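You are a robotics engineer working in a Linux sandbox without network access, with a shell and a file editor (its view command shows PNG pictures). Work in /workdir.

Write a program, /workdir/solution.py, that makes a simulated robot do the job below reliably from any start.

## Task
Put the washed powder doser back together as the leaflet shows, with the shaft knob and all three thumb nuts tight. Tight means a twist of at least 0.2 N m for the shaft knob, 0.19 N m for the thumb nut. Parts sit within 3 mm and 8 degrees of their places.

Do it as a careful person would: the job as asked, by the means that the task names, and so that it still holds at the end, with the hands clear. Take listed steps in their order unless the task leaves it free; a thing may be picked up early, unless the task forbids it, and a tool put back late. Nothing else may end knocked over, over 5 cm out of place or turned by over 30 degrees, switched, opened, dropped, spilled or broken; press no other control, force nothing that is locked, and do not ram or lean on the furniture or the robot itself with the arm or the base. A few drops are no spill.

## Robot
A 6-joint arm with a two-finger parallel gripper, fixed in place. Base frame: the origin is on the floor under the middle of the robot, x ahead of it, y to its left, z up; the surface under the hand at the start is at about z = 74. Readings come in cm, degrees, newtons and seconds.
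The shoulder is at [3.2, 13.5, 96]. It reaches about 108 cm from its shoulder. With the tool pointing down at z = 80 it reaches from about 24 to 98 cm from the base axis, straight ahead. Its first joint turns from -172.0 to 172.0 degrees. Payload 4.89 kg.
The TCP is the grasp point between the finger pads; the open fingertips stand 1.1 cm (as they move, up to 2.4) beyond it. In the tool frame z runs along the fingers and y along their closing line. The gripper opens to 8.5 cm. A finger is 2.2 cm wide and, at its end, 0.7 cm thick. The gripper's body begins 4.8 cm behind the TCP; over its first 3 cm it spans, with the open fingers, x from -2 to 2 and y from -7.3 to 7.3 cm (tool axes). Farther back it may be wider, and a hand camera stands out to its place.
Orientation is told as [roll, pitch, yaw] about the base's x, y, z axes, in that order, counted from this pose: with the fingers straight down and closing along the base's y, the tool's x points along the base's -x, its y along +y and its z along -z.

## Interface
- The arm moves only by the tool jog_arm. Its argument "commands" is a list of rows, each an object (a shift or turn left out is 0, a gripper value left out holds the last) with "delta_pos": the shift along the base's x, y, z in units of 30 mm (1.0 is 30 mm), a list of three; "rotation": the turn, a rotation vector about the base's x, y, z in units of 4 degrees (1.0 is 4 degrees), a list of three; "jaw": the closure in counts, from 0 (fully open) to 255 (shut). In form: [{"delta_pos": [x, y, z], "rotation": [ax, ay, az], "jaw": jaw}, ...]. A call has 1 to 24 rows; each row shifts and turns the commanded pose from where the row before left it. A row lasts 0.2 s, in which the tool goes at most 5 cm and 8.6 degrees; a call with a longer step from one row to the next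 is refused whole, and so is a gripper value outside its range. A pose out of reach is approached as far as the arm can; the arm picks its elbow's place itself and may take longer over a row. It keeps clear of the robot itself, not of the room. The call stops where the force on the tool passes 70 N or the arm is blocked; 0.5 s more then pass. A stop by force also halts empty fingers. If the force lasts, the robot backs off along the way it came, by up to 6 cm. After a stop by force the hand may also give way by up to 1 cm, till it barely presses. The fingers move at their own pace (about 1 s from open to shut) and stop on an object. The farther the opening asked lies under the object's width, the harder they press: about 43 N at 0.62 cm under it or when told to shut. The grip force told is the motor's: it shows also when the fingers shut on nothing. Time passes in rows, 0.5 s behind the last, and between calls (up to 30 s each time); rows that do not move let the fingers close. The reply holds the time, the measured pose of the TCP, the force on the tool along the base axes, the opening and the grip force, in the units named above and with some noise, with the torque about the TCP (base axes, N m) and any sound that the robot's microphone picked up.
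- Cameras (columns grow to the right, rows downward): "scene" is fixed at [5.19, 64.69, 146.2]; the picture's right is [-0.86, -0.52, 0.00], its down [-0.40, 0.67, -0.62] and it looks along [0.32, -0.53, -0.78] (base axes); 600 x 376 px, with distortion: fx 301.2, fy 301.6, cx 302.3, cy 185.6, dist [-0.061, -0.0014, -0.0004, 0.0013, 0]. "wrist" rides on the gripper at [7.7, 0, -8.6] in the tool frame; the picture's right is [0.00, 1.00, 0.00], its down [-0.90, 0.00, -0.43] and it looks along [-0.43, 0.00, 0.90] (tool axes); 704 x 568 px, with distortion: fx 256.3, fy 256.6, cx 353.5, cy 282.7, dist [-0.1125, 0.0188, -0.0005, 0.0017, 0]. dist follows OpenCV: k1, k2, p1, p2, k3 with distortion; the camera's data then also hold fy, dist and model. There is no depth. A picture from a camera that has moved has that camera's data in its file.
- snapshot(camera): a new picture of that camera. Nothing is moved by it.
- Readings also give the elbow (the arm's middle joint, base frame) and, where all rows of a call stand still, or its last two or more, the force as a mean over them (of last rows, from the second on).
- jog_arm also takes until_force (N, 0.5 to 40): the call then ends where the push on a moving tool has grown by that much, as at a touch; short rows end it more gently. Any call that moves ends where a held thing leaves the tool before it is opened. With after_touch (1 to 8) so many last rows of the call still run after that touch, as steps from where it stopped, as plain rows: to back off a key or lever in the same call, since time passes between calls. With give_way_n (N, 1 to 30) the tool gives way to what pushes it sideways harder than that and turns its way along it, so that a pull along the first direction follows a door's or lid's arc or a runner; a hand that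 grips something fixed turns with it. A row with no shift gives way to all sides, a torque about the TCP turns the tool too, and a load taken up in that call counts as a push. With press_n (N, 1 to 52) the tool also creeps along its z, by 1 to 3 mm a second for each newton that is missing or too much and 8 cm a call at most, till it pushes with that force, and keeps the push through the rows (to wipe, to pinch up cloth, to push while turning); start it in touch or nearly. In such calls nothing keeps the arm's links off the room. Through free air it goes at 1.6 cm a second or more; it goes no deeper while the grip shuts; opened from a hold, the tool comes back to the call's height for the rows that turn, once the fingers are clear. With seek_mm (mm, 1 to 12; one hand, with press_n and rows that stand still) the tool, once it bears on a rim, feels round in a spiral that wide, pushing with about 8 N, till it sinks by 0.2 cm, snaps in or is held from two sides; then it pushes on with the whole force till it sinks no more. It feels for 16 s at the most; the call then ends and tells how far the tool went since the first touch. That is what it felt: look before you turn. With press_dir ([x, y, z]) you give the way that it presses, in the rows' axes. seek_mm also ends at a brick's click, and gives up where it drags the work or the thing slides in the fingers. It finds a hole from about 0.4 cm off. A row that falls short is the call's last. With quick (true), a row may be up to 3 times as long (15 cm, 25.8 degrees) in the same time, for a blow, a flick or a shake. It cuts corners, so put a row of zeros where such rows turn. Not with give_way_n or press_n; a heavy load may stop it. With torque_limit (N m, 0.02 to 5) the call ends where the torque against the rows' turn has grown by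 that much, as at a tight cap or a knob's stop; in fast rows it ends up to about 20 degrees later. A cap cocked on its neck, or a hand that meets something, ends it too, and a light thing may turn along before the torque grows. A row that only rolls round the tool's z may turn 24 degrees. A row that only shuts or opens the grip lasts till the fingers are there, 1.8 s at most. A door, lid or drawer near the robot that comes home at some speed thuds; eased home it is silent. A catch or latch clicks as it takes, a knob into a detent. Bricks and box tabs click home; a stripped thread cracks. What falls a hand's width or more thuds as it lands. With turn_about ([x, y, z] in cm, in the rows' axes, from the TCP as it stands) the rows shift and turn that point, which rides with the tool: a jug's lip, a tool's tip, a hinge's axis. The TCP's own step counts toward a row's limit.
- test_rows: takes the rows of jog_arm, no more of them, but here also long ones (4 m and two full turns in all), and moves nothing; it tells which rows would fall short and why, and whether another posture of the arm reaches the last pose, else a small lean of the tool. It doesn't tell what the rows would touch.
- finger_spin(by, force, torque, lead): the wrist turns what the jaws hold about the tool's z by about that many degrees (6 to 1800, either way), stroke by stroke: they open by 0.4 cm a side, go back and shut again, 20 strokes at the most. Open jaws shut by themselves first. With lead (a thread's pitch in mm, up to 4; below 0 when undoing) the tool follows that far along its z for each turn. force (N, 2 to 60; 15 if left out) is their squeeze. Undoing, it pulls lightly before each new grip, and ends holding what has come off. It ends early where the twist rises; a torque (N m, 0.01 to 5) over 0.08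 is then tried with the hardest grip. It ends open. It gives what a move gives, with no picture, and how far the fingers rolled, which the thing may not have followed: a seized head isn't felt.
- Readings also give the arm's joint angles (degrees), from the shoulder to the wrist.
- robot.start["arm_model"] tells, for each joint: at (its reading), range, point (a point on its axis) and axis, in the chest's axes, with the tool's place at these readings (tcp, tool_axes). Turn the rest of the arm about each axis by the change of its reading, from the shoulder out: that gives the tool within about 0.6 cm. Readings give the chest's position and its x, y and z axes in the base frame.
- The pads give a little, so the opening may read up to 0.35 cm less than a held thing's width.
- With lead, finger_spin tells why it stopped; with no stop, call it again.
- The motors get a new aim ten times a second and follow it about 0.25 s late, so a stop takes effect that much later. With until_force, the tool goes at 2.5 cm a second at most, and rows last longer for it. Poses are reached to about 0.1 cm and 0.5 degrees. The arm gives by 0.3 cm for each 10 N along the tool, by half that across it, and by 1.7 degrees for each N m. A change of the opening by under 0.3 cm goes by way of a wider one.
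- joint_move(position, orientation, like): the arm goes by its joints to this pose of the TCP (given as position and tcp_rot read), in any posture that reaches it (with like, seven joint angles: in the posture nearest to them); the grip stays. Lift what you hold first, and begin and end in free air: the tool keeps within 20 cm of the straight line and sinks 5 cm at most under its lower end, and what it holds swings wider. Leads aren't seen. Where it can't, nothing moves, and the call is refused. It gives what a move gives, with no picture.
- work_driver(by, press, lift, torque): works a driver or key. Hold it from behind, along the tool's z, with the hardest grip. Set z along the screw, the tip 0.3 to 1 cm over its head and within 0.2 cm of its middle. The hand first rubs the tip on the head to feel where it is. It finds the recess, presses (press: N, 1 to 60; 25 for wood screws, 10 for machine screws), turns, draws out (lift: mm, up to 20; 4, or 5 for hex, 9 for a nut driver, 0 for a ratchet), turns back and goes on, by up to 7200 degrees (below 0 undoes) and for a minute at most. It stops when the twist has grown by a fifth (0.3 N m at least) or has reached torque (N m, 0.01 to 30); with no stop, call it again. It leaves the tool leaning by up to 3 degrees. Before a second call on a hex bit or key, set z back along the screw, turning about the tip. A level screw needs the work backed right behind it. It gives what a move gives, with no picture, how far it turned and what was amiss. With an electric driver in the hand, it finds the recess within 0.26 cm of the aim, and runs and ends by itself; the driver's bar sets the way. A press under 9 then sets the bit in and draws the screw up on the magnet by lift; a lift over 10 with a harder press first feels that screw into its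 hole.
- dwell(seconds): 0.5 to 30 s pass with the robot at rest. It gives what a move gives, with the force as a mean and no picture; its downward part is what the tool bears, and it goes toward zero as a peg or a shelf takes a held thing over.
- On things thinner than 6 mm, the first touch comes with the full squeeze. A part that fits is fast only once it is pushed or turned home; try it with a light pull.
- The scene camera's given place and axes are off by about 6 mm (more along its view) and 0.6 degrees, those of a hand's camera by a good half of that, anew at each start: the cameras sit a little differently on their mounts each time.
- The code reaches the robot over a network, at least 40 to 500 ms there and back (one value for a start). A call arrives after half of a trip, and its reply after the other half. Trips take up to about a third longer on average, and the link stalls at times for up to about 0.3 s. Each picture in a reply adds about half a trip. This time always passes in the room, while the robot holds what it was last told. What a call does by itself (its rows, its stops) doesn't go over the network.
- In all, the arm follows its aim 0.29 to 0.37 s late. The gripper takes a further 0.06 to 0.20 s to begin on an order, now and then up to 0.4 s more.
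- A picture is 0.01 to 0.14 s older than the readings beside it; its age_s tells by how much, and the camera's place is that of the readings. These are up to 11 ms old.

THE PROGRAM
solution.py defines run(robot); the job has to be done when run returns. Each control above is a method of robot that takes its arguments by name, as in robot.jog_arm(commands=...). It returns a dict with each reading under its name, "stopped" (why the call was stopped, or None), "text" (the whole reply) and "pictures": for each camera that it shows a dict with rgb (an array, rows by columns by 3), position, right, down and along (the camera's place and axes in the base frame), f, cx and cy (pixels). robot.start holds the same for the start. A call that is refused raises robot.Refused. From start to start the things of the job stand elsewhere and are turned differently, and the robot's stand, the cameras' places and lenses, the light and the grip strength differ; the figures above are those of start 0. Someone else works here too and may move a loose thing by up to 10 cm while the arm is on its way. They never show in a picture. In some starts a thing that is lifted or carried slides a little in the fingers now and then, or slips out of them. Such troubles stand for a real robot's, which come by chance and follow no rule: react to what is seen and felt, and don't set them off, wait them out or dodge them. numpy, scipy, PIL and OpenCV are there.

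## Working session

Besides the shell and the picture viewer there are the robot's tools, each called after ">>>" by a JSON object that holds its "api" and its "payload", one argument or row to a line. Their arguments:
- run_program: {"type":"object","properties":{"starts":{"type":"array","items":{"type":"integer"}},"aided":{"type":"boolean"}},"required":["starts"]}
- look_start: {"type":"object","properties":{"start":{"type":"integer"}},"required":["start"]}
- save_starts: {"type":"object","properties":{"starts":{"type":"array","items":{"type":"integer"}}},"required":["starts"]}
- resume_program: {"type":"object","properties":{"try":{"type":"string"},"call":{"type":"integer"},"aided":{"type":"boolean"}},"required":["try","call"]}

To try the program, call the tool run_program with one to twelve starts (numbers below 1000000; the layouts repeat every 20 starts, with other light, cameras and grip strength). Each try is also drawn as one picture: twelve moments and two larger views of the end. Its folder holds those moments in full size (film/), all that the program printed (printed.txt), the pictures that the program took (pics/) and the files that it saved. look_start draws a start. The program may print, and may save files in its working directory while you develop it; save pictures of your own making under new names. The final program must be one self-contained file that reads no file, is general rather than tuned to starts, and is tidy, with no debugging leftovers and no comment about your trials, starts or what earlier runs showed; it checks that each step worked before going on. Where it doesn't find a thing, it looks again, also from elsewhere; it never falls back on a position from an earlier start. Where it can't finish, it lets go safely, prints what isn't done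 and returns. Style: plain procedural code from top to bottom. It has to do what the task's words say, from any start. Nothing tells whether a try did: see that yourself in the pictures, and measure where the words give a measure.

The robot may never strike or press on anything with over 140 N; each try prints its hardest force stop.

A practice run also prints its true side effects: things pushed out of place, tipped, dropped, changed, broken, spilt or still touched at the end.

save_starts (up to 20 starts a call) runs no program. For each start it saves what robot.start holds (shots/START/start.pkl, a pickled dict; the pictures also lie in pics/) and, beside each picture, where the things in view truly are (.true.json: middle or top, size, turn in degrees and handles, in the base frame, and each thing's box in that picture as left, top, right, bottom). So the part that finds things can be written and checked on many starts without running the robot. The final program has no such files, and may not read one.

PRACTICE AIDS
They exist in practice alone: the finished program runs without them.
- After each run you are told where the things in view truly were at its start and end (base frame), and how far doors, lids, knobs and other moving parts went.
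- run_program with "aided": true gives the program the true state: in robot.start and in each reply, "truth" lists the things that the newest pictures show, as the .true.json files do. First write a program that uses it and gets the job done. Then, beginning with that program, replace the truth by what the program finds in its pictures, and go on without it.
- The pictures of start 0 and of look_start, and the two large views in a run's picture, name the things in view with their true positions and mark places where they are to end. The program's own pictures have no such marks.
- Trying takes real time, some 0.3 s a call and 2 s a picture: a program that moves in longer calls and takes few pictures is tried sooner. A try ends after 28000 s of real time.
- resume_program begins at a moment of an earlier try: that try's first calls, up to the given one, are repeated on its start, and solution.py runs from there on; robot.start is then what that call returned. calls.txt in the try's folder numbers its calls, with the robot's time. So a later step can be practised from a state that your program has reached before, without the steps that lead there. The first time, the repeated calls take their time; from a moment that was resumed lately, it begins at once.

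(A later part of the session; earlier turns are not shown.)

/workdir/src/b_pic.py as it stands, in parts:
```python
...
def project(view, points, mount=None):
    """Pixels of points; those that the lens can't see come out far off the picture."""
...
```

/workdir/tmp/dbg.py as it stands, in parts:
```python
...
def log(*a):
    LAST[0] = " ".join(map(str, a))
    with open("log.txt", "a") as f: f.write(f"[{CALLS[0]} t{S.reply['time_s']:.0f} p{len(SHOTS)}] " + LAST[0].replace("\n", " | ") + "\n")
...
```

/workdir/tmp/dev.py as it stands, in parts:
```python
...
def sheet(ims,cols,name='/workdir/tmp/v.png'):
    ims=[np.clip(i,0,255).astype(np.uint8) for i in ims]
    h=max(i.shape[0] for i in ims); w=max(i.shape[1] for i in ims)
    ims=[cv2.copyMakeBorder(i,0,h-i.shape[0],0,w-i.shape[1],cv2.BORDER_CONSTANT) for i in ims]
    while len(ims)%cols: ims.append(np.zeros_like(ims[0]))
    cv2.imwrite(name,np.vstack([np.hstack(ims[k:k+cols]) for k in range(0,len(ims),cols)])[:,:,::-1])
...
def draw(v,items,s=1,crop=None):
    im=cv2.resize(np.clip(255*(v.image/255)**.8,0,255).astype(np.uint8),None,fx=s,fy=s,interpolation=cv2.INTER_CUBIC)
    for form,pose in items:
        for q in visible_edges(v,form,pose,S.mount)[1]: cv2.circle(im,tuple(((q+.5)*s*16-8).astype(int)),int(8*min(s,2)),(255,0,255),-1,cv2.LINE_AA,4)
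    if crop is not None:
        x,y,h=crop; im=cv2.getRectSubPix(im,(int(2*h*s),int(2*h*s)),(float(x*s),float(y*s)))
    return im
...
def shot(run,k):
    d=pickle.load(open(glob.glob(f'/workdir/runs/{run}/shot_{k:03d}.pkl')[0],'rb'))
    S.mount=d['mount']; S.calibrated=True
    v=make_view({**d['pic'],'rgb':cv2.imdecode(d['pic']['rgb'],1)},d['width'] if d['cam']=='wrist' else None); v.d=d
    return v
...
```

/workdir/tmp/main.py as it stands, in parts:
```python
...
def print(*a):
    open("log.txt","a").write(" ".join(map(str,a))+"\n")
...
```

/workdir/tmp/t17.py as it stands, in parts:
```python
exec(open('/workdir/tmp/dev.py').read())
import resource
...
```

```bash
cd /workdir; grep -v steady runs/014_start1/log.txt | cut -c1-170 | sed -n '/CHECKPOINT 9/,$p' | head -90; sed -n 218,232p runs/014_start4/trace.txt | cut -c1-200
```

```text
[195 t364 p59] CHECKPOINT 9
[195 t364 p59] plan knob 1.25
[195 t364 p59] take knob [ 87.6 -10.4  74. ] tilt 0 grip [0.   0.   3.22] 3.4 lean 0
[198 t369 p60] remeasure knob [ 0.05 -0.03  0.  ] [0. 0. 0.] 0.96
[200 t370 p61] remeasure knob [-0.02  0.02  0.  ] [ 0.   0.  -0.3] 0.83
[202 t374 p61] down [-0.12  0.04 -0.01] [ 0.  -0.4  0.3]
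[204 t376 p61] shut 3.33 34.0 [-0.12  0.04  0.02] [ 0.5 -0.5  0.7]
[205 t376 p62] remeasure knob [-0.03  0.05  0.  ] [ 0.   0.  -0.2] 0.71
[205 t376 p62] grip [-0.13  0.02 -0.01] [-0.2  0.2  0.6]
[207 t381 p62] HITCH knob the arm was stopped in row 11: the held thing left the tool; the commanded pose is now the measured one [ 83.2 -13.5  91.9] 0.0
[214 t396 p65] missed {'knob': 1}
[230 t422 p73] missed {}
[230 t422 p73] plan knob 1.24
[230 t422 p73] take knob [ 92.3 -13.5  74. ] tilt 0 grip [ 0.   -0.    3.22] 3.4 lean 0
[233 t430 p74] remeasure knob [ 0.06 -0.27  0.  ] [ 0.   0.  -7.7] 0.62
[235 t432 p75] remeasure knob [-0.01  0.02  0.  ] [ 0.   0.  -2.8] 0.41
[237 t435 p75] down [-0.04 -0.01 -0.04] [ 0.3 -0.1 -0.5]
[239 t438 p75] shut 3.56 33.8 [-0.04 -0.01 -0.02] [ 0.2 -0.7  0.9]
[240 t438 p76] remeasure knob [-0.04 -0.06  0.  ] [ 0.   0.  -4.8] 0.55
[240 t438 p76] grip [ 0.04  0.06 -0.02] [-0.  -0.2  4.7]
[244 t447 p77] in hand [ 0.03  0.01 -0.13  0.   -0.79 -0.06] 0.57 w 3.56 
[244 t447 p77] put knob 0 0.5 [ 59.28 -31.14  87.8 ]
[246 t450 p77] touch True [ 0.05 -0.03  1.11]
[249 t460 p77] first turn None 300 [ 1.  -0.2  2.1] [-0.02, 0.02, 0.0] 3.52
[254 t474 p78] in hand [ 0.46  0.   -0.34  0.    8.45 -0.01] 0.7 w 3.52 SLID
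[254 t474 p78] put knob 1 0.48 [ 59.27 -31.1   87.5 ]
[256 t477 p78] touch True [ 0.11 -0.02  1.4 ]
[259 t487 p78] first turn None 300 [-1.4  1.2  2.2] [0.0, 0.04, -0.01] 3.52
[264 t500 p79] in hand [ 0.06 -0.01 -0.17  0.   -1.41  0.28] 0.56 w 3.52 
[264 t500 p79] put knob 2 0.33 [ 59.21 -30.97  87.34]
[266 t503 p79] touch True [ 0.08 -0.04  1.57]
[269 t514 p79] first turn None 300 [ 0.5  0.2 -0.1] [0.02, 0.01, 0.06] 3.52
[271 t517 p79] HITCH knob it doesn't go onto its seat [ 59.2 -31.1  90.2] 3.52
[275 t529 p79] laid knob [66.  0. 74.] tilt 0 [-0.05 -0.1   0.45] 3.52
[283 t545 p82] missed {}
[283 t545 p82] plan knob 1.24
[283 t545 p82] take knob [66.  0. 74.] tilt 0 grip [ 0.   -0.    3.22] 3.4 lean 0
[285 t551 p83] remeasure knob [ 0.35 -0.07  0.  ] [ 0.   0.  -6.3] 0.57
[287 t553 p84] remeasure knob [ 0.05 -0.16  0.  ] [0. 0. 1.] 0.56
[289 t556 p84] down [0.02 0.04 0.06] [-0.3  0.1  0.6]
[291 t558 p84] shut 3.48 34.0 [0.02 0.04 0.09] [-0.5  0.5  0.5]
[292 t558 p85] remeasure knob [ 0.06 -0.04  0.  ] [0.  0.  3.9] 0.55
[292 t558 p85] grip [-0.01  0.12  0.11] [ 0.   0.  -3.6]
[296 t568 p86] in hand [ 0.03  0.02 -0.12  0.   -0.48 -0.73] 0.48 w 3.48 
[296 t568 p86] put knob 0 0.5 [ 59.34 -31.21  87.93]
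[298 t571 p86] touch True [ 0.03 -0.05  1.08]
[301 t582 p86] first turn None 300 [-0.2  0.2  2.6] [0.0, 0.03, -0.01] 3.48
[306 t595 p87] in hand [ 0.03  0.03 -0.13  0.   -0.55 -1.01] 0.48 w 3.48 
[306 t595 p87] put knob 1 0.5 [ 59.34 -31.14  87.8 ]
[308 t598 p87] touch True [0.04 0.06 1.23]
[311 t609 p87] first turn None 300 [0.1 0.8 3.6] [0.03, 0.01, -0.04] 3.48
[316 t622 p88] in hand [ 0.04 -0.02 -0.05  0.   -0.35 -0.36] 0.55 w 3.48 
[316 t622 p88] put knob 2 0.5 [ 59.3  -31.1   87.75]
[318 t626 p88] touch True [0.09 0.04 1.27]
[321 t636 p88] first turn None 300 [-0.7  0.3 -0.2] [-0.02, -0.01, 0.02] 3.48
[323 t639 p88] HITCH knob it doesn't go onto its seat [ 59.4 -31.1  90.5] 3.48
[327 t652 p88] laid knob [66.  0. 74.] tilt 0 [ 0.02 -0.03  0.24] 3.4
[335 t668 p91] missed {}
[335 t668 p91] plan knob 1.24
[335 t668 p91] take knob [66.  0. 74.] tilt 0 grip [ 0.   -0.    3.22] 3.4 lean 0
[337 t673 p92] remeasure knob [-0.04  0.18  0.  ] [ 0.   0.  -2.6] 0.45
[339 t675 p93] remeasure knob [ 0.05 -0.09  0.  ] [0.  0.  2.3] 0.63
[341 t678 p93] down [-0.11  0.05 -0.03] [ 0.4 -0.5 -1.1]
[343 t680 p93] shut 3.47 33.9 [-0.11  0.05 -0.01] [-0.9 -0.7  0. ]
[344 t680 p94] remeasure knob [ 0.06 -0.    0.  ] [0.  0.  4.5] 0.57
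[344 t680 p94] grip [-0.04  0.2  -0.02] [ 0.  -0.  -4.1]
[348 t689 p95] in hand [ 0.07  0.   -0.16 -0.   -0.64 -0.04] 0.5 w 3.47 
[348 t689 p95] put knob 0 0.5 [ 59.38 -31.29  87.81]
[350 t693 p95] touch True [-0.03  0.02  1.08]
[353 t703 p95] first turn None 300 [ 0.  -0.9  2.8] [0.01, 0.0, 0.01] 3.47
[358 t716 p96] in hand [ 0.07  0.   -0.16 -0.   -0.58 -0.23] 0.55 w 3.47 
[358 t716 p96] put knob 1 0.5 [ 59.34 -31.2   87.65]
[360 t720 p96] touch True [0.04 0.14 1.26]
[363 t730 p96] first turn None 300 [-0.4 -0.3  2.8] [-0.02, 0.02, -0.02] 3.47
[368 t743 p97] in hand [ 0.04  0.01 -0.07 -0.   -0.41 -0.13] 0.56 w 3.47 
[368 t743 p97] put knob 2 0.5 [ 59.31 -31.14  87.58]
[370 t746 p97] touch True [0.21 0.14 1.34]
[373 t756 p97] first turn None 300 [ 0.2 -0.3  2.4] [0.0, 0.01, 0.0] 3.47
[375 t759 p97] HITCH knob it doesn't go onto its seat [ 59.5 -30.9  90.4] 3.47
[379 t772 p97] laid knob [66.  0. 74.] tilt 0 [0.21 0.   0.26] 3.47
[387 t789 p100] missed {}
[387 t789 p100] plan knob 1.24
[387 t789 p100] take knob [66.  0. 74.] tilt 0 grip [ 0.   -0.    3.22] 3.4 lean 0
[389 t794 p101] remeasure knob [0.15 0.13 0.  ] [ 0.   0.  -4.4] 0.49
[391 t796 p102] remeasure knob [ 0.15 -0.1   0.  ] [0.  0.  0.7] 0.62
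[393 t799 p102] down [-0.05  0.   -0.01] [ 0.4 -0.5  0.2]
[395 t801 p102] shut 3.46 33.3 [-0.05  0.    0.01] [-0.4 -0.1  3.2]
[396 t801 p103] remeasure knob [ 0.03 -0.04  0.  ] [0.  0.  3.7] 0.62
[396 t801 p103] grip [-0.    0.15 -0.01] [ 0.1 -0.2 -3.6]
[400 t810 p104] in hand [ 0.07  0.   -0.19 -0.   -0.9  -0.37] 0.53 w 3.46 
218 jog_arm 6 {'until_force': 4} time_s: 413.9 | position: [53.99, 14.99, 88.48] | tcp_rot: [0.0, 0.1, -134.5] | ft_force: [-0.7, -0.5, -0.9] | wrist_torque: [0.01, 0.02, -0.01] | width: 3.32 | finger
219 jog_arm 16 {} time_s: 418.2 | position: [54.0, 15.01, 88.59] | tcp_rot: [0.1, -0.1, 162.2] | ft_force: [-0.6, 0.3, -0.3] | mean force: [-0.09, 0.03, -0.17] | wrist_torque: [0.03, 0.0, 0.0] | width
220 jog_arm 1 {} time_s: 419.1 | position: [53.99, 15.01, 88.51] | tcp_rot: [0.1, -0.1, 162.2] | ft_force: [-0.9, 0.0, -0.3] | wrist_torque: [-0.02, 0.0, -0.03] | width: 4.53 | finger_force: 0.1 | joi
221 jog_arm 1 {} time_s: 420.4 | position: [53.98, 15.01, 88.52] | tcp_rot: [0.1, -0.2, 162.1] | ft_force: [-3.2, -2.3, -0.1] | mean force: [-1.04, -1.06, 0.33] | wrist_torque: [-0.01, 0.01, 0.0] | wi
222 jog_arm 23 {'torque_limit': 0.12} time_s: 425.7 | position: [53.99, 15.02, 88.42] | tcp_rot: [0.0, -0.1, -153.3] | ft_force: [-6.7, 0.0, 0.1] | mean force: [-6.94, 0.21, 0.04] | wrist_torque: [-0.
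223 jog_arm 17 {} time_s: 430.4 | position: [54.03, 15.01, 88.51] | tcp_rot: [0.0, -0.2, 161.9] | ft_force: [-0.2, -0.6, 0.2] | mean force: [-0.15, 0.13, 0.0] | wrist_torque: [0.0, 0.02, 0.02] | width
224 jog_arm 1 {} time_s: 431.3 | position: [54.02, 14.99, 88.42] | tcp_rot: [0.0, -0.2, 161.8] | ft_force: [0.0, 0.0, 1.0] | wrist_torque: [-0.01, 0.01, 0.02] | width: 4.51 | finger_force: 0.0 | joint
225 jog_arm 1 {} time_s: 432.6 | position: [54.03, 14.98, 88.44] | tcp_rot: [0.2, -0.2, 162.2] | ft_force: [-0.9, -3.0, 0.3] | mean force: [-0.27, -1.66, 0.36] | wrist_torque: [-0.05, -0.01, 0.02] | w
226 jog_arm 23 {'torque_limit': 0.12} time_s: 437.9 | position: [54.02, 15.04, 88.31] | tcp_rot: [0.2, 0.1, -153.1] | ft_force: [-3.4, 0.6, 0.7] | mean force: [-2.87, 1.24, 0.29] | wrist_torque: [-0.0
227 jog_arm 17 {} time_s: 442.4 | position: [54.0, 15.05, 88.35] | tcp_rot: [0.2, -0.1, 162.2] | ft_force: [0.3, 0.3, -1.1] | mean force: [0.05, 0.06, 0.16] | wrist_torque: [0.01, -0.01, 0.01] | width
228 jog_arm 1 {} time_s: 443.3 | position: [54.09, 14.99, 88.29] | tcp_rot: [0.2, -0.1, 162.2] | ft_force: [0.4, 0.5, 0.3] | wrist_torque: [-0.01, 0.0, 0.01] | width: 4.52 | finger_force: 0.0 | joint 
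229 jog_arm 1 {} time_s: 444.6 | position: [54.09, 14.99, 88.24] | tcp_rot: [0.2, -0.1, 162.2] | ft_force: [-0.3, -0.4, 0.8] | mean force: [0.02, -0.03, -0.28] | wrist_torque: [-0.02, 0.03, 0.0] | wid
230 jog_arm 23 {'torque_limit': 0.12} time_s: 449.9 | position: [54.09, 15.03, 88.1] | tcp_rot: [0.0, 0.3, -153.2] | ft_force: [-0.8, 4.7, -0.3] | mean force: [-1.14, 3.5, 0.14] | wrist_torque: [-0.1,
231 jog_arm 17 {} time_s: 454.8 | position: [54.01, 15.01, 88.2] | tcp_rot: [0.1, -0.1, 162.1] | ft_force: [-0.3, -1.1, -0.3] | mean force: [0.02, -0.01, 0.19] | wrist_torque: [-0.03, 0.05, 0.01] | wi
232 jog_arm 1 {} time_s: 455.7 | position: [54.03, 15.0, 88.11] | tcp_rot: [0.1, -0.1, 162.1] | ft_force: [0.1, -0.1, 0.3] | wrist_torque: [-0.03, 0.0, -0.02] | width: 4.48 | finger_force: 0.1 | joint
```

```bash
cd /workdir; grep -v steady runs/014_start7/log.txt | cut -c1-170 | sed -n '/CHECKPOINT 9/,$p' | grep -v "^.*stroke False" | head -90; grep -v steady runs/014_start13/log.txt | cut -c1-170 | sed -n '/CHECKPOINT 9/,$p' | grep -v "^.*stroke False" | grep -E "step|screwed|detour|plan|laid|touch|first|HITCH|lowered|pushed|seek|seated|take"
```

```text
[200 t484 p59] CHECKPOINT 9
[200 t484 p59] plan knob 1.25
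[200 t484 p59] take knob [83.8  2.5 74. ] tilt 0 grip [ 0.   -0.    3.22] 3.4 lean 0
[203 t491 p60] remeasure knob [ 0.02 -0.01  0.  ] [0.  0.  0.9] 0.94
[205 t494 p61] remeasure knob [ 0.02 -0.02  0.  ] [ 0.   0.  -0.2] 0.92
[207 t498 p61] down [ 0.14  0.05 -0.04] [0.8 0.4 0.3]
[209 t501 p61] shut 3.38 42.7 [ 0.14  0.05 -0.02] [-0.3 -0.7  0.7]
[210 t501 p62] remeasure knob [-0.03  0.    0.  ] [ 0.   0.  -0.1] 0.79
[210 t501 p62] grip [ 0.09 -0.11 -0.03] [-0.1  0.1 -0. ]
[214 t513 p63] in hand [ 0.03  0.02 -0.05 -0.   -0.07  0.24] 0.91 w 3.38 
[214 t513 p63] put knob 0 0.5 [ 52.21 -31.04  87.79]
[216 t517 p63] touch True [0.09 0.02 0.76]
[219 t529 p63] first turn None 300 [ 3.   2.4 -3.7] [-0.05, 0.02, 0.05] 3.38
[244 t612 p63] stroke True 2173 0 [-0.1  1.4  0.3] [0.0, 0.08, -0.26] 3.28 43.2
[248 t614 p63] step 0.25 0.127 3.28 -135 
[252 t619 p63] step 0.36 0.27 3.28 -138 
[256 t625 p63] step 0.44 0.328 3.28 -141 
[258 t634 p63] screwed knob 0.328 2173
[259 t634 p64] seated [ 0.    0.04 -0.  ] [0.   0.   1.79] 0.6
[259 t634 p64] CHECKPOINT 10
[259 t634 p64] plan wiper 1.18
[259 t634 p64] take wiper [ 45.5 -49.5  75. ] tilt 12 grip [-1.    0.    2.66] 2.2 lean 12
[268 t657 p67] remeasure wiper [-0.01  0.01  0.09] [ 1.  -0.5  0.1] 0.83
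[270 t660 p68] remeasure wiper [-0.  0.  0.] [ 0.1 -0.1 -0. ] 0.76
[272 t664 p68] down [-0.07  0.13 -0.01] [0.6 0.8 0.1]
[274 t667 p68] shut 2.2 43.1 [-0.07  0.12  0.02] [-0.6  0.5  0.8]
[275 t667 p69] grip [-0.02  0.12  0.04] [0.3 0.2 1.1]
[279 t680 p70] in hand [-0.09 -0.15  0.14  0.   -3.97 -1.07] 0.79 w 2.2 SLID
[279 t680 p70] put wiper 0 0.5 [ 55.14 -22.62  87.27]
[281 t685 p70] lowered True [0.04 0.09 0.7 ] [ 4.8 -1.5 -2.9] [-0.11, -0.1, -0.1]
[282 t688 p70] pushed True [ 0.06  0.07 -0.05] [ 1.  -0.7  0.7] [0.03, -0.03, -0.01]
[285 t693 p71] seated [-0.01 -0.05  0.03] [0.   0.   0.84] 0.8
[285 t693 p71] CHECKPOINT 11
[285 t693 p71] plan nut 1.2
[285 t693 p71] take nut [43.8 -8.9 74. ] tilt 0 grip [ 0.   -0.    2.85] 2.4 lean 0
[288 t699 p72] remeasure nut [ 0.06 -0.04  0.  ] [0. 0. 0.] 0.76
[290 t702 p73] remeasure nut [-0.03  0.02  0.  ] [ 0.  0. -0.] 0.0
[290 t702 p73] HITCH nut it isn't where it was [43.8 -8.9 80.6] 3.35
[297 t719 p76] missed {}
[297 t719 p76] plan nut 1.2
[297 t719 p76] take nut [45.8 -3.5 74. ] tilt 0 grip [ 0.   -0.    2.85] 2.4 lean 0
[299 t726 p77] remeasure nut [0.02 0.   0.  ] [ 0.  0. -0.] 0.72
[301 t728 p78] remeasure nut [ 0.   -0.01  0.  ] [ 0.  0. -0.] 0.97
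[303 t732 p78] down [-0.05 -0.01 -0.05] [-0.5 -0.4 -0.7]
[305 t736 p78] shut 2.36 42.5 [-0.05 -0.01 -0.04] [ 0.   0.  -0.1]
[306 t736 p79] remeasure nut [-0.05 -0.06  0.  ] [ 0.  0. -0.] 1.0
[306 t736 p79] grip [-0.05  0.03 -0.04] [0.1 0.1 0.4]
[310 t747 p80] in hand [ 0.02  0.   -0.02 -0.   -0.23 -0.  ] 0.94 w 2.36 
[310 t747 p80] put nut 0 0.41 [ 56.55 -21.32  88.51]
[312 t751 p80] touch True [-0.02  0.02  0.79]
[315 t763 p80] first turn None 300 [ 0.1 -0.7 -0.2] [0.01, -0.02, 0.04] 2.36
[320 t777 p81] in hand [ 0.02  0.01  0.01 -0.   -0.1  -0.  ] 0.94 w 2.36 
[320 t777 p81] put nut 1 0.41 [ 56.54 -21.3   88.52]
[322 t781 p81] touch True [0.07 0.06 0.79]
[325 t793 p81] first turn None 300 [ 4.4 -0.4 -0.2] [-0.01, 0.05, 0.03] 2.36
[354 t891 p81] stroke True 2203 0 [ 1.  -1.1  0. ] [-0.01, -0.04, -0.05] 2.49 42.3
[355 t892 p81] step 0.05 0.05 2.49 151 
[356 t894 p81] step 0.03 0.05 2.49 148 
[357 t895 p81] step 0.04 0.05 2.49 145 
[361 t897 p81] step 0.15 0.163 2.49 142 
[365 t902 p81] step 0.25 0.195 2.49 139 
[366 t908 p81] step 0.15 0.195 2.49 136 
[367 t910 p81] step 0.12 0.195 2.44 133 
[368 t911 p81] step 0.02 0.195 2.39 130 
[372 t913 p81] step 0.24 0.198 2.39 127 
[376 t918 p81] step 0.44 0.42 2.39 124 
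[378 t926 p81] screwed nut 0.42 2203
[379 t926 p82] seated [ 0.03 -0.02  0.02] [ 0.  0. -0.] 0.93
[379 t926 p82] CHECKPOINT 12
[379 t926 p82] plan bridge 0.98
[379 t926 p82] take bridge [ 43.5 -23.7  74. ] tilt 0 grip [-0.37  1.72  2.87] 0.96 lean 24
[383 t939 p83] remeasure bridge [0.04 0.01 0.  ] [0. 0. 0.] 0.96
[385 t942 p84] remeasure bridge [ 0. -0.  0.] [0. 0. 0.] 0.98
[387 t946 p84] down [-0.01 -0.1  -0.05] [1.3 0.2 0.2]
[389 t949 p84] shut 0.76 42.6 [-0.03 -0.09 -0.06] [-0.9  0.4 -1.4]
[390 t949 p85] remeasure bridge [ 0.1  -0.15  0.  ] [0.  0.  0.2] 0.97
[390 t949 p85] grip [-0.13  0.1  -0.03] [-0.  -0.2  0.2]
[390 t949 p85] way out [-0.3  1.5  0. ]
[396 t964 p86] in hand [-0.13  0.   -0.33  0.    2.96 -0.49] 0.18 w 0.77 SLID
[396 t964 p86] put bridge 0 0.5 [ 57.3  -35.49  88.03]
[398 t969 p86] lowered True [-0.05 -0.1   1.48] [-0.1  1.3 -0.3] [0.07, 0.05, -0.17]
[399 t973 p86] pushed False [ 0.07 -0.06 -0.61] [1.1 0.9 3.3] [-0.19, 0.14, 0.03]
[401 t976 p86] HITCH bridge it slipped out of the fingers [ 57.4 -35.4  91.5] 0.01
[409 t996 p89] missed {'bridge': 1}
[425 t1028 p97] missed {'bridge': 1}
[425 t1028 p97] HITCH bridge it wasn't found [ 68.3 -25.7  97.6] 0.01
[432 t1048 p100] missed {'bridge': 1}
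[448 t1081 p108] missed {'bridge': 1}
[448 t1081 p108] HITCH bridge it wasn't found [ 68.4 -26.2  97.7] 0.01
[455 t1102 p111] missed {'bridge': 1}
[208 t452 p64] plan knob 1.24
[208 t452 p64] take knob [89.6 -5.6 74. ] tilt 0 grip [0.   0.   3.22] 3.4 lean 0
[224 t480 p68] touch True [-0.03  0.05  0.78]
[227 t492 p68] first turn None 300 [ 0.7 -0.5 -2.5] [0.0, 0.01, -0.01] 3.3
[256 t579 p68] step 0.11 0.052 3.22 -139 
[260 t584 p68] step 0.17 0.075 3.22 -142 
[264 t589 p68] step 0.14 0.078 3.22 -145 
[268 t594 p68] step 0.22 0.102 3.22 -148 
[272 t599 p68] step 0.27 0.13 3.22 -151 
[276 t604 p68] step 0.36 0.13 3.22 -154 
[280 t610 p68] step 0.29 0.217 3.22 -157 
[287 t623 p68] step 0.52 0.382 3.34 157 
[289 t630 p68] screwed knob 0.382 2177
[290 t630 p69] seated [0.15 0.23 0.09] [ 0.    0.   -0.07] 0.33
[290 t630 p69] plan wiper 1.17
[290 t630 p69] take wiper [ 43.2 -32.8  75.7] tilt 5 grip [-1.    0.    2.66] 2.2 lean 5
[313 t682 p75] lowered True [0.03 0.05 0.8 ] [-2.2  1.7 -1.7] [0.01, 0.0, 0.01]
[314 t685 p75] pushed True [ 0.01  0.04 -0.03] [-2.5  3.   1.1] [0.09, 0.0, 0.05]
[317 t690 p76] seated [ 0.13 -0.03 -0.06] [0.  0.  1.5] 0.86
[317 t690 p76] plan nut 1.2
[317 t690 p76] take nut [75.7  1.2 74. ] tilt 0 grip [ 0.   -0.    2.85] 2.4 lean 0
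[333 t718 p80] touch True [0.02 0.05 0.78]
[336 t730 p80] first turn None 300 [-5.  -0.7 -5.3] [0.0, 0.03, 0.03] 2.37
[366 t830 p80] step 0.03 0.03 2.45 -21 
[367 t831 p80] step -0.03 0.03 2.45 -24 
[368 t832 p80] step 0.0 0.03 2.45 -27 
[369 t834 p80] step -0.0 0.03 2.45 -30 
[370 t835 p80] step 0.01 0.03 2.41 -33 
[371 t836 p80] step 0.05 0.05 2.41 -36 
[375 t838 p80] step 0.28 0.22 2.36 -39 
[379 t843 p80] step 0.46 0.43 2.41 -42 
[381 t850 p80] screwed nut 0.43 2375
[382 t850 p81] seated [-0.02  0.04  0.08] [ 0.  0. -0.] 1.0
[382 t850 p81] plan bridge 1.17
[382 t850 p81] take bridge [ 43.2 -10.4  74. ] tilt 0 grip [0.   1.72 2.63] 0.96 lean 0
[398 t878 p85] lowered True [ 0.02 -0.01  1.75] [ 1.6 -0.3 -3.3] [-0.06, -0.06, -0.03]
[399 t883 p85] pushed True [-0.01 -0.02 -0.04] [-0.3  1.5  0.9] [0.15, -0.13, -0.23]
[402 t887 p86] seated [-0.01 -0.03 -0.03] [ 0.    0.   -0.07] 0.87
[402 t887 p86] plan nut 1.2
[402 t887 p86] take nut [78.  16.3 74. ] tilt 0 grip [0.   0.   2.85] 2.4 lean 0
[418 t916 p90] touch True [ 0.09 -0.04  0.78]
[421 t927 p90] first turn None 300 [1.1 1.9 0.4] [0.04, -0.04, 0.0] 2.45
[428 t945 p91] touch True [ 0.07 -0.04  0.86]
[431 t956 p91] first turn None 300 [-0.6  4.1 -2.1] [0.0, -0.05, 0.03] 2.39
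[460 t1035 p91] step 0.27 0.148 2.39 -149 
[464 t1040 p91] step 0.27 0.18 2.39 -152 
[468 t1046 p91] step 0.43 0.273 2.39 -155 
[470 t1053 p91] screwed nut 0.273 2187
[471 t1053 p92] seated [ 0.01  0.02 -0.  ] [0. 0. 0.] 0.9
[471 t1053 p92] plan nut -inf
[471 t1053 p92] detour 1.15
[471 t1053 p92] take nut [98.8  6.2 74. ] tilt 0 grip [-0.17  0.    3.03] 2.4 lean 12
[485 t1084 p95] laid nut [81.  6. 74.] tilt 0 [ 0.02 -0.03  0.04] 2.44
[487 t1088 p95] plan nut 1.19
[487 t1088 p95] take nut [81.  6. 74.] tilt 0 grip [0.   0.   2.85] 2.4 lean 0
[502 t1114 p99] touch True [0.02 0.03 0.76]
[505 t1126 p99] first turn None 300 [ 2.9  2.2 -2.6] [-0.05, 0.01, 0.03] 2.49
[534 t1210 p99] step 0.14 0.065 2.37 -136 
[538 t1215 p99] step 0.22 0.11 2.37 -139 
[542 t1220 p99] step 0.25 0.122 2.37 -142 
[546 t1225 p99] step 0.31 0.158 2.39 -145 
[550 t1230 p99] step 0.32 0.162 2.39 -148 
[554 t1236 p99] step 0.37 0.215 2.39 -151 
[558 t1241 p99] step 0.43 0.255 2.39 -154 
[562 t1246 p99] step 0.41 0.255 2.45 -157 
[569 t1258 p99] step 0.3 0.255 2.46 157 
[570 t1263 p99] step 0.24 0.255 2.46 154 
[571 t1265 p99] step 0.16 0.255 2.46 151 
[572 t1266 p99] step 0.13 0.255 2.46 148 
[573 t1267 p99] step 0.07 0.255 2.46 145 
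[574 t1269 p99] step 0.05 0.255 2.4 142 
[575 t1270 p99] step -0.01 0.255 2.4 139 
[576 t1271 p99] step 0.21 0.255 2.36 136 
[580 t1273 p99] step 0.37 0.255 2.4 133 
[582 t1280 p99] screwed nut 0.255 2174
[583 t1280 p100] seated [ 0.02 -0.01  0.02] [ 0.  0. -0.] 0.86
[583 t1280 p100] plan hopper 1.25
[583 t1280 p100] take hopper [ 38.8 -56.2  74.6] tilt 0 grip [-4.23 -1.13 11.22] 0.45 lean 0
[599 t1314 p104] lowered True [ 0.06 -0.08  0.05] [-0.1  0.1  0.2] [-0.06, -0.05, -0.01]
[602 t1318 p105] seated [ 0.02 -0.06  0.04] [ 0.  0. -0.] 0.76
[602 t1318 p105] plan screen 1.25
[602 t1318 p105] take screen [ 48.6 -47.6  74. ] tilt 0 grip [ 0.   -0.    3.73] 1.36 lean 0
[617 t1349 p109] lowered True [ 0.   -0.    0.02] [0.7 0.  1. ] [-0.03, 0.0, 0.06]
[620 t1353 p110] seated [ 0.11  0.14 -0.26] [0. 0. 0.] 0.12
[624 t1362 p112] seated [-0.   -0.03 -0.05] [ 0.  0. -0.] 0.43
[624 t1362 p112] plan lid 1.25
[624 t1362 p112] take lid [ 20.3 -48.2  74. ] tilt 0 grip [-0.   -0.    3.76] 2.1 lean 0
[640 t1395 p116] lowered True [ 0.04 -0.03  0.02] [0.1 0.9 0.4] [-0.01, 0.03, -0.02]
[643 t1399 p117] seated [ 0.05 -0.05  0.02] [ 0.  0. -0.] 1.0
```

```bash
cd /workdir; grep -h -E "CASE|LOST" runs/013_start{3,6,10,16,19}/log.txt /dev/null | cut -c1-330 | head -3; cat > tmp/cases.py <<'E'
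import ast
def cases():
    out=[]
    for run in ['013_start3','013_start6','013_start10','013_start16','013_start19']:
        for line in open(f'/workdir/runs/{run}/log.txt'):
            if 'CASE' in line:
                c=eval(line.split('CASE')[1].replace('np.str_','str')); c['run']=run; out.append(c)
    return out
E
python3 -c "
exec(open('tmp/cases.py').read())
for i,c in enumerate(cases()): print(i,c['run'],c['kind'],c['first'],c['call'],c['t']['centre'],c['t']['size'],c['t']['yaw'],c['t']['tilt'],c['t']['foot_top_z'])
"; grep -h "mean force" runs/014_start4/trace.txt | sed -n 1,2p | cut -c1-400; sed -n '386,390p' runs/014_start4/trace.txt | grep -o -E "^[0-9]+|mean force: [^|]*|wrist_torque: [^|]*" | paste -s
```

```text
[55 t129 p23] CASE {'kind': 'sleeve', 'first': 18, 'focus': [75.5, -11.6, 74.0], 'call': 55, 't': {'name': 'dosing sleeve', 'centre': [80.2, -5.8, 75.6], 'size': [3.2, 3.2, 4.6], 'yaw': 131.0, 'tilt': 90, 'foot_top_z': [73.4, 77.8]}}
[81 t202 p32] CASE {'kind': 'nut', 'first': 27, 'focus': [79.3, -20.0, 74.0], 'call': 81, 't': {'name': 'thumb nut', 'centre': [106.9, -4.6, 75.1], 'size': [2.5, 2.4, 1.6], 'yaw': 132.0, 'tilt': 50, 'foot_top_z': [73.4, 76.8]}}
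[107 t272 p41] CASE {'kind': 'knob', 'first': 36, 'focus': [84.1, -2.4, 74.0], 'call': 107, 't': {'name': 'shaft knob', 'centre': [87.4, 1.8, 75.1], 'size': [3.4, 3.2, 2.2], 'yaw': -105.0, 'tilt': 0, 'foot_top_z': [74.0, 76.2]}}
0 013_start3 sleeve 18 55 [80.2, -5.8, 75.6] [3.2, 3.2, 4.6] 131.0 90 [73.4, 77.8]
1 013_start3 nut 27 81 [106.9, -4.6, 75.1] [2.5, 2.4, 1.6] 132.0 50 [73.4, 76.8]
2 013_start3 knob 36 107 [87.4, 1.8, 75.1] [3.4, 3.2, 2.2] -105.0 0 [74.0, 76.2]
3 013_start3 ring 45 133 [72.8, -0.6, 75.6] [3.2, 3.0, 1.2] 135.0 0 [75.0, 76.2]
4 013_start3 wiper 56 166 [50.4, -41.3, 75.1] [8.7, 2.2, 2.4] -126.0 90 [74.0, 76.2]
5 013_start3 sleeve 65 192 [48.5, -13.6, 75.6] [3.2, 3.2, 4.6] 43.0 90 [73.3, 77.9]
6 013_start3 sleeve 80 237 [76.5, -14.0, 75.6] [3.2, 3.2, 4.6] -45.0 90 [73.3, 77.9]
7 013_start3 hopper 95 282 [38.1, -79.8, 77.7] [9.2, 9.2, 11.3] 147.0 67 [69.9, 85.5]
8 013_start3 screen 104 308 [43.0, -47.0, 75.7] [8.4, 8.4, 3.0] -148.0 3 [73.9, 77.5]
9 013_start3 bridge 113 337 [49.9, -15.7, 74.5] [23.2, 4.4, 1.0] -130.0 0 [74.0, 75.0]
10 013_start6 sleeve 18 55 [72.5, -16.3, 75.6] [3.2, 3.2, 4.6] -173.0 90 [73.4, 77.8]
11 013_start6 knob 33 101 [78.2, -7.7, 75.1] [3.4, 3.2, 2.2] -82.0 180 [74.0, 76.2]
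12 013_start6 ring 42 127 [72.9, 5.0, 75.5] [3.2, 3.0, 1.2] 174.0 90 [73.5, 77.5]
13 013_start6 wiper 53 159 [20.1, -61.9, 75.1] [8.7, 2.2, 2.4] -132.0 90 [74.0, 76.2]
14 013_start6 sleeve 62 186 [90.6, -9.6, 75.6] [3.2, 3.2, 4.6] -62.0 90 [73.5, 77.8]
15 013_start6 sleeve 77 231 [71.5, 5.2, 76.3] [3.2, 3.2, 4.6] -26.0 0 [74.0, 78.6]
16 013_start6 nut 86 257 [46.4, -3.6, 74.8] [2.5, 2.4, 1.6] 32.0 0 [74.0, 75.6]
17 013_start6 hopper 95 284 [54.4, -45.3, 79.6] [9.2, 9.2, 11.3] -38.0 0 [74.0, 85.3]
18 013_start6 blue disc 104 310 [28.5, -29.8, 75.1] [14.4, 14.4, 2.2] -144.0 0 [74.0, 76.2]
19 013_start6 screen 113 336 [48.2, -69.5, 75.5] [8.4, 8.4, 3.0] 91.0 0 [74.0, 77.0]
20 013_start10 sleeve 18 55 [65.0, -3.0, 76.3] [3.2, 3.2, 4.6] -146.0 0 [74.0, 78.6]
21 013_start10 nut 27 81 [76.0, 3.8, 74.8] [2.5, 2.4, 1.6] -45.0 0 [74.0, 75.6]
22 013_start10 knob 36 107 [68.1, -3.9, 75.6] [3.4, 3.2, 2.2] 101.0 73 [73.7, 77.4]
23 013_start10 ring 45 133 [76.8, -11.5, 74.6] [3.2, 3.0, 1.2] 102.0 0 [74.0, 75.2]
24 013_start10 wiper 56 165 [57.5, -4.5, 75.8] [8.7, 2.2, 2.4] -148.0 94 [74.0, 77.5]
25 013_start10 sleeve 65 191 [91.8, -2.7, 75.6] [3.2, 3.2, 4.6] 153.0 90 [73.3, 77.9]
26 013_start10 hopper 88 262 [87.0, -44.5, 77.6] [9.2, 9.2, 11.3] 95.0 67 [71.2, 84.0]
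27 013_start10 lid 97 289 [30.7, -37.5, 75.5] [9.4, 9.4, 3.1] -118.0 0 [74.0, 77.1]
28 013_start10 screen 106 315 [24.2, -45.2, 75.5] [8.4, 8.4, 3.0] -111.0 0 [74.0, 77.0]
29 013_start16 sleeve 18 57 [-92.4, 116.8, 1.6] [3.2, 3.2, 4.6] -92.0 90 [-0.6, 3.8]
30 013_start16 knob 33 103 [73.0, -3.2, 75.1] [3.4, 3.2, 2.2] -7.0 0 [74.0, 76.2]
31 013_start16 wiper 47 147 [36.0, -20.2, 74.9] [8.7, 2.2, 2.4] -34.0 51 [73.3, 76.5]
32 013_start16 sleeve 56 173 [83.9, -7.8, 76.3] [3.2, 3.2, 4.6] 140.0 0 [74.0, 78.6]
33 013_start16 nut 65 199 [74.7, -16.7, 75.2] [2.5, 2.4, 1.6] 6.0 90 [73.5, 76.9]
34 013_start16 sleeve 74 225 [73.7, -9.1, 76.3] [3.2, 3.2, 4.6] 24.0 0 [74.0, 78.6]
35 013_start16 hopper 89 270 [66.1, -43.8, 77.6] [9.2, 9.2, 11.3] -32.0 67 [69.8, 85.5]
36 013_start16 blue disc 98 296 [42.6, -29.4, 77.3] [14.4, 14.4, 2.2] -115.0 18 [73.3, 81.3]
37 013_start19 sleeve 18 55 [67.2, -46.1, 75.6] [3.2, 3.2, 4.6] -55.0 90 [73.6, 77.6]
38 013_start19 knob 33 100 [63.0, -30.3, 75.1] [3.4, 3.2, 2.2] 15.0 0 [74.0, 76.2]
39 013_start19 ring 42 126 [68.4, -19.4, 74.6] [3.2, 3.0, 1.2] -152.0 0 [74.0, 75.2]
40 013_start19 wiper 53 158 [31.8, -44.1, 75.8] [8.7, 2.2, 2.4] 91.0 129 [74.0, 77.7]
41 013_start19 sleeve 62 184 [58.4, -22.8, 75.6] [3.2, 3.2, 4.6] -132.0 90 [73.5, 77.7]
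42 013_start19 nut 71 211 [29.4, -17.2, 75.2] [2.5, 2.4, 1.6] 0.0 90 [73.6, 76.7]
43 013_start19 sleeve 80 237 [62.5, -18.0, 75.6] [3.2, 3.2, 4.6] 89.0 90 [73.9, 77.3]
44 013_start19 hopper 95 282 [61.7, -51.1, 77.7] [9.2, 9.2, 11.3] -45.0 67 [69.8, 85.6]
45 013_start19 lid 104 309 [24.2, -54.0, 75.5] [9.4, 9.4, 3.1] 170.0 0 [74.0, 77.1]
46 013_start19 bridge 113 335 [35.8, -13.5, 74.5] [23.2, 4.4, 1.0] -145.0 180 [74.0, 75.0]
2 jog_arm 8 {} time_s: 8.2 | position: [49.66, 14.09, 112.46] | tcp_rot: [0.0, 0.0, 18.3] | ft_force: [-0.6, 0.1, 0.4] | mean force: [0.18, -0.59, -0.31] | wrist_torque: [-0.01, 0.02, -0.01] | width: 8.53 | finger_force: 0.1 | joint angles: [0.9, -7.1, 0.0, 99.4, 92.2, 90.1, -17.3] | elbow: [0.74, 0.61, 138.33] | joints allow a turn about the tool's z of: [190.0, -150.0] | chest position: [-0.01, 
4 jog_arm 16 {} time_s: 14.0 | position: [41.54, -30.11, 97.53] | tcp_rot: [-0.1, 0.2, -0.1] | ft_force: [-0.3, -0.6, 0.5] | mean force: [-0.48, -0.82, -0.05] | wrist_torque: [0.01, -0.02, -0.02] | width: 8.53 | finger_force: 0.0 | joint angles: [-56.9, -1.0, 0.0, 116.4, 115.3, 90.2, -56.7] | elbow: [5.96, 1.31, 138.5] | joints allow a turn about the tool's z of: [230.0, -110.0] | chest position: 
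386	wrist_torque: [-0.05, -0.03, 0.01] 	387	wrist_torque: [-0.04, -0.04, 0.04] 	388	mean force: [1.05, 0.34, -2.38] 	wrist_torque: [-0.01, -0.04, 0.0] 	389	390	mean force: [0.18, -0.28, -2.54] 	wrist_torque: [0.02, -0.06, 0.02] 
```

```bash
cd /workdir; cat > tmp/t18.py <<'E'
exec(open('/workdir/tmp/dev.py').read()); exec(open('/workdir/tmp/cases.py').read())
C=cases(); ims=[]
for i in map(int,sys.argv[2:]):
    c=C[i]; h=int(sys.argv[1])
    for k in (3,4,5):
        v=shot(c['run'],c['first']+k); q=project(v,np.array(c['t']['centre']))
        im=draw(v,[],130/h,(q[0],q[1],h)); im=np.ascontiguousarray(im[:258,:258]); cv2.putText(im,f"{i} {c['kind']} {c['t']['tilt']}",(3,14),0,.45,(255,0,255),1); ims.append(im)
sheet(ims,6)
E
python3 tmp/t18.py 38 2 11 22 1 33 42 16 12
```

```text
(no output)
```

View /workdir/tmp/v.png

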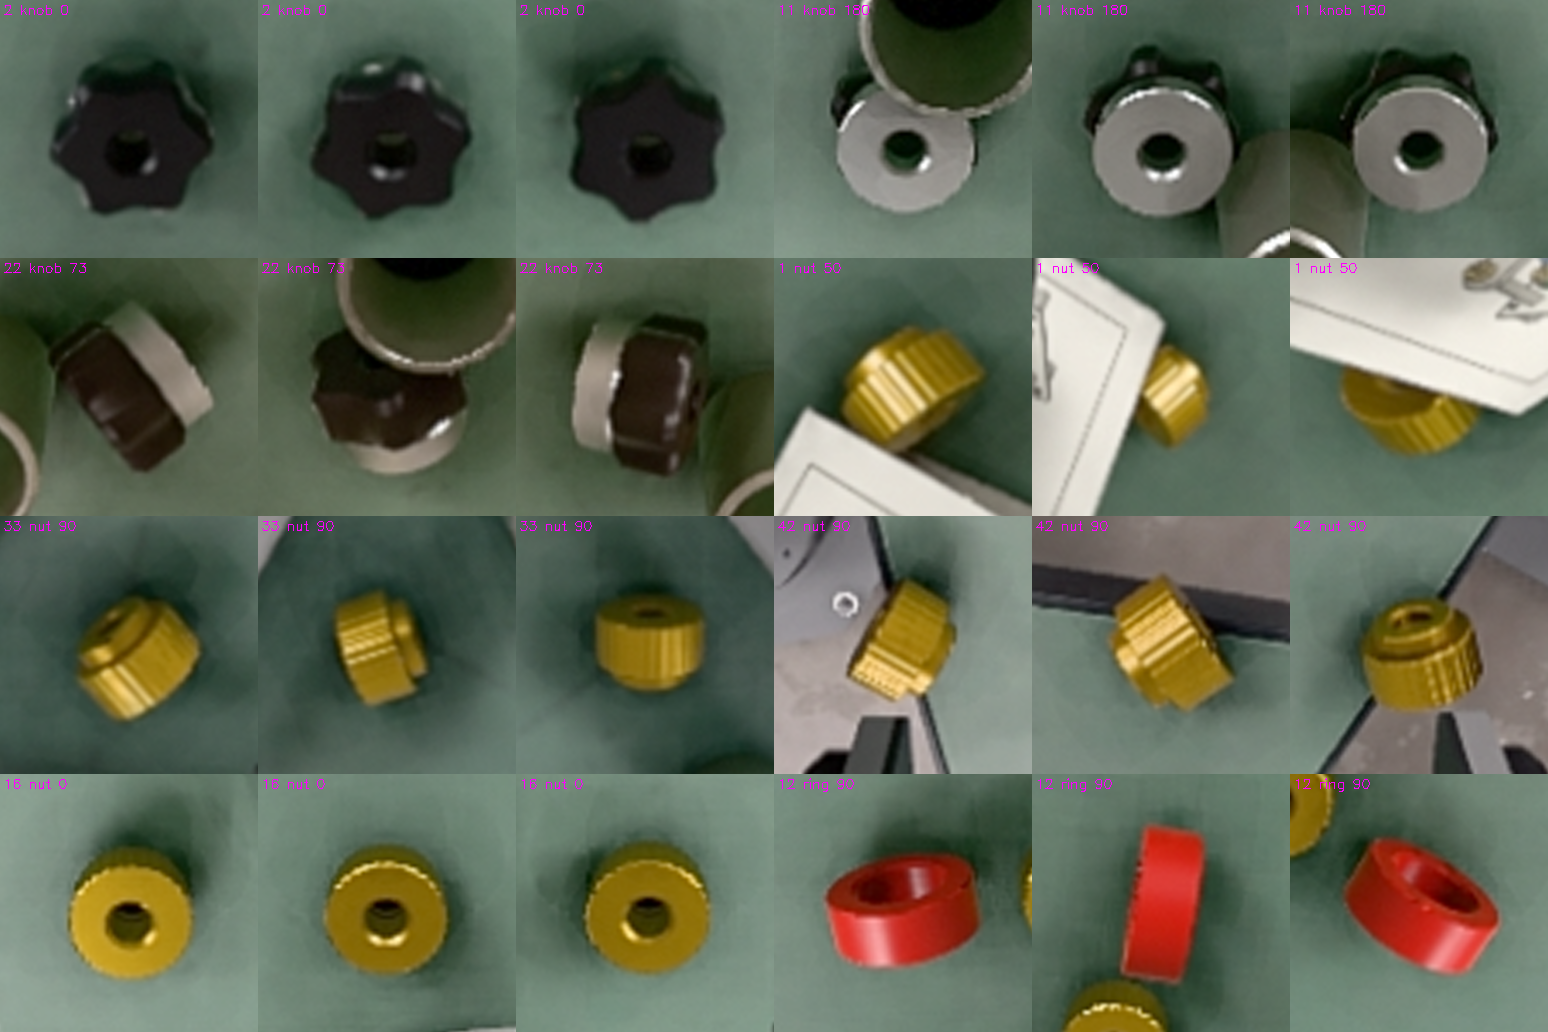

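```bash
cd /workdir; python3 tmp/t18.py 55 0 5 6 10 14 25 37 41; cp tmp/v.png tmp/va.png; python3 tmp/t18.py 110 7 26 35 44 4 24 31 40; cp tmp/v.png tmp/vb.png
```

```text
(no output)
```

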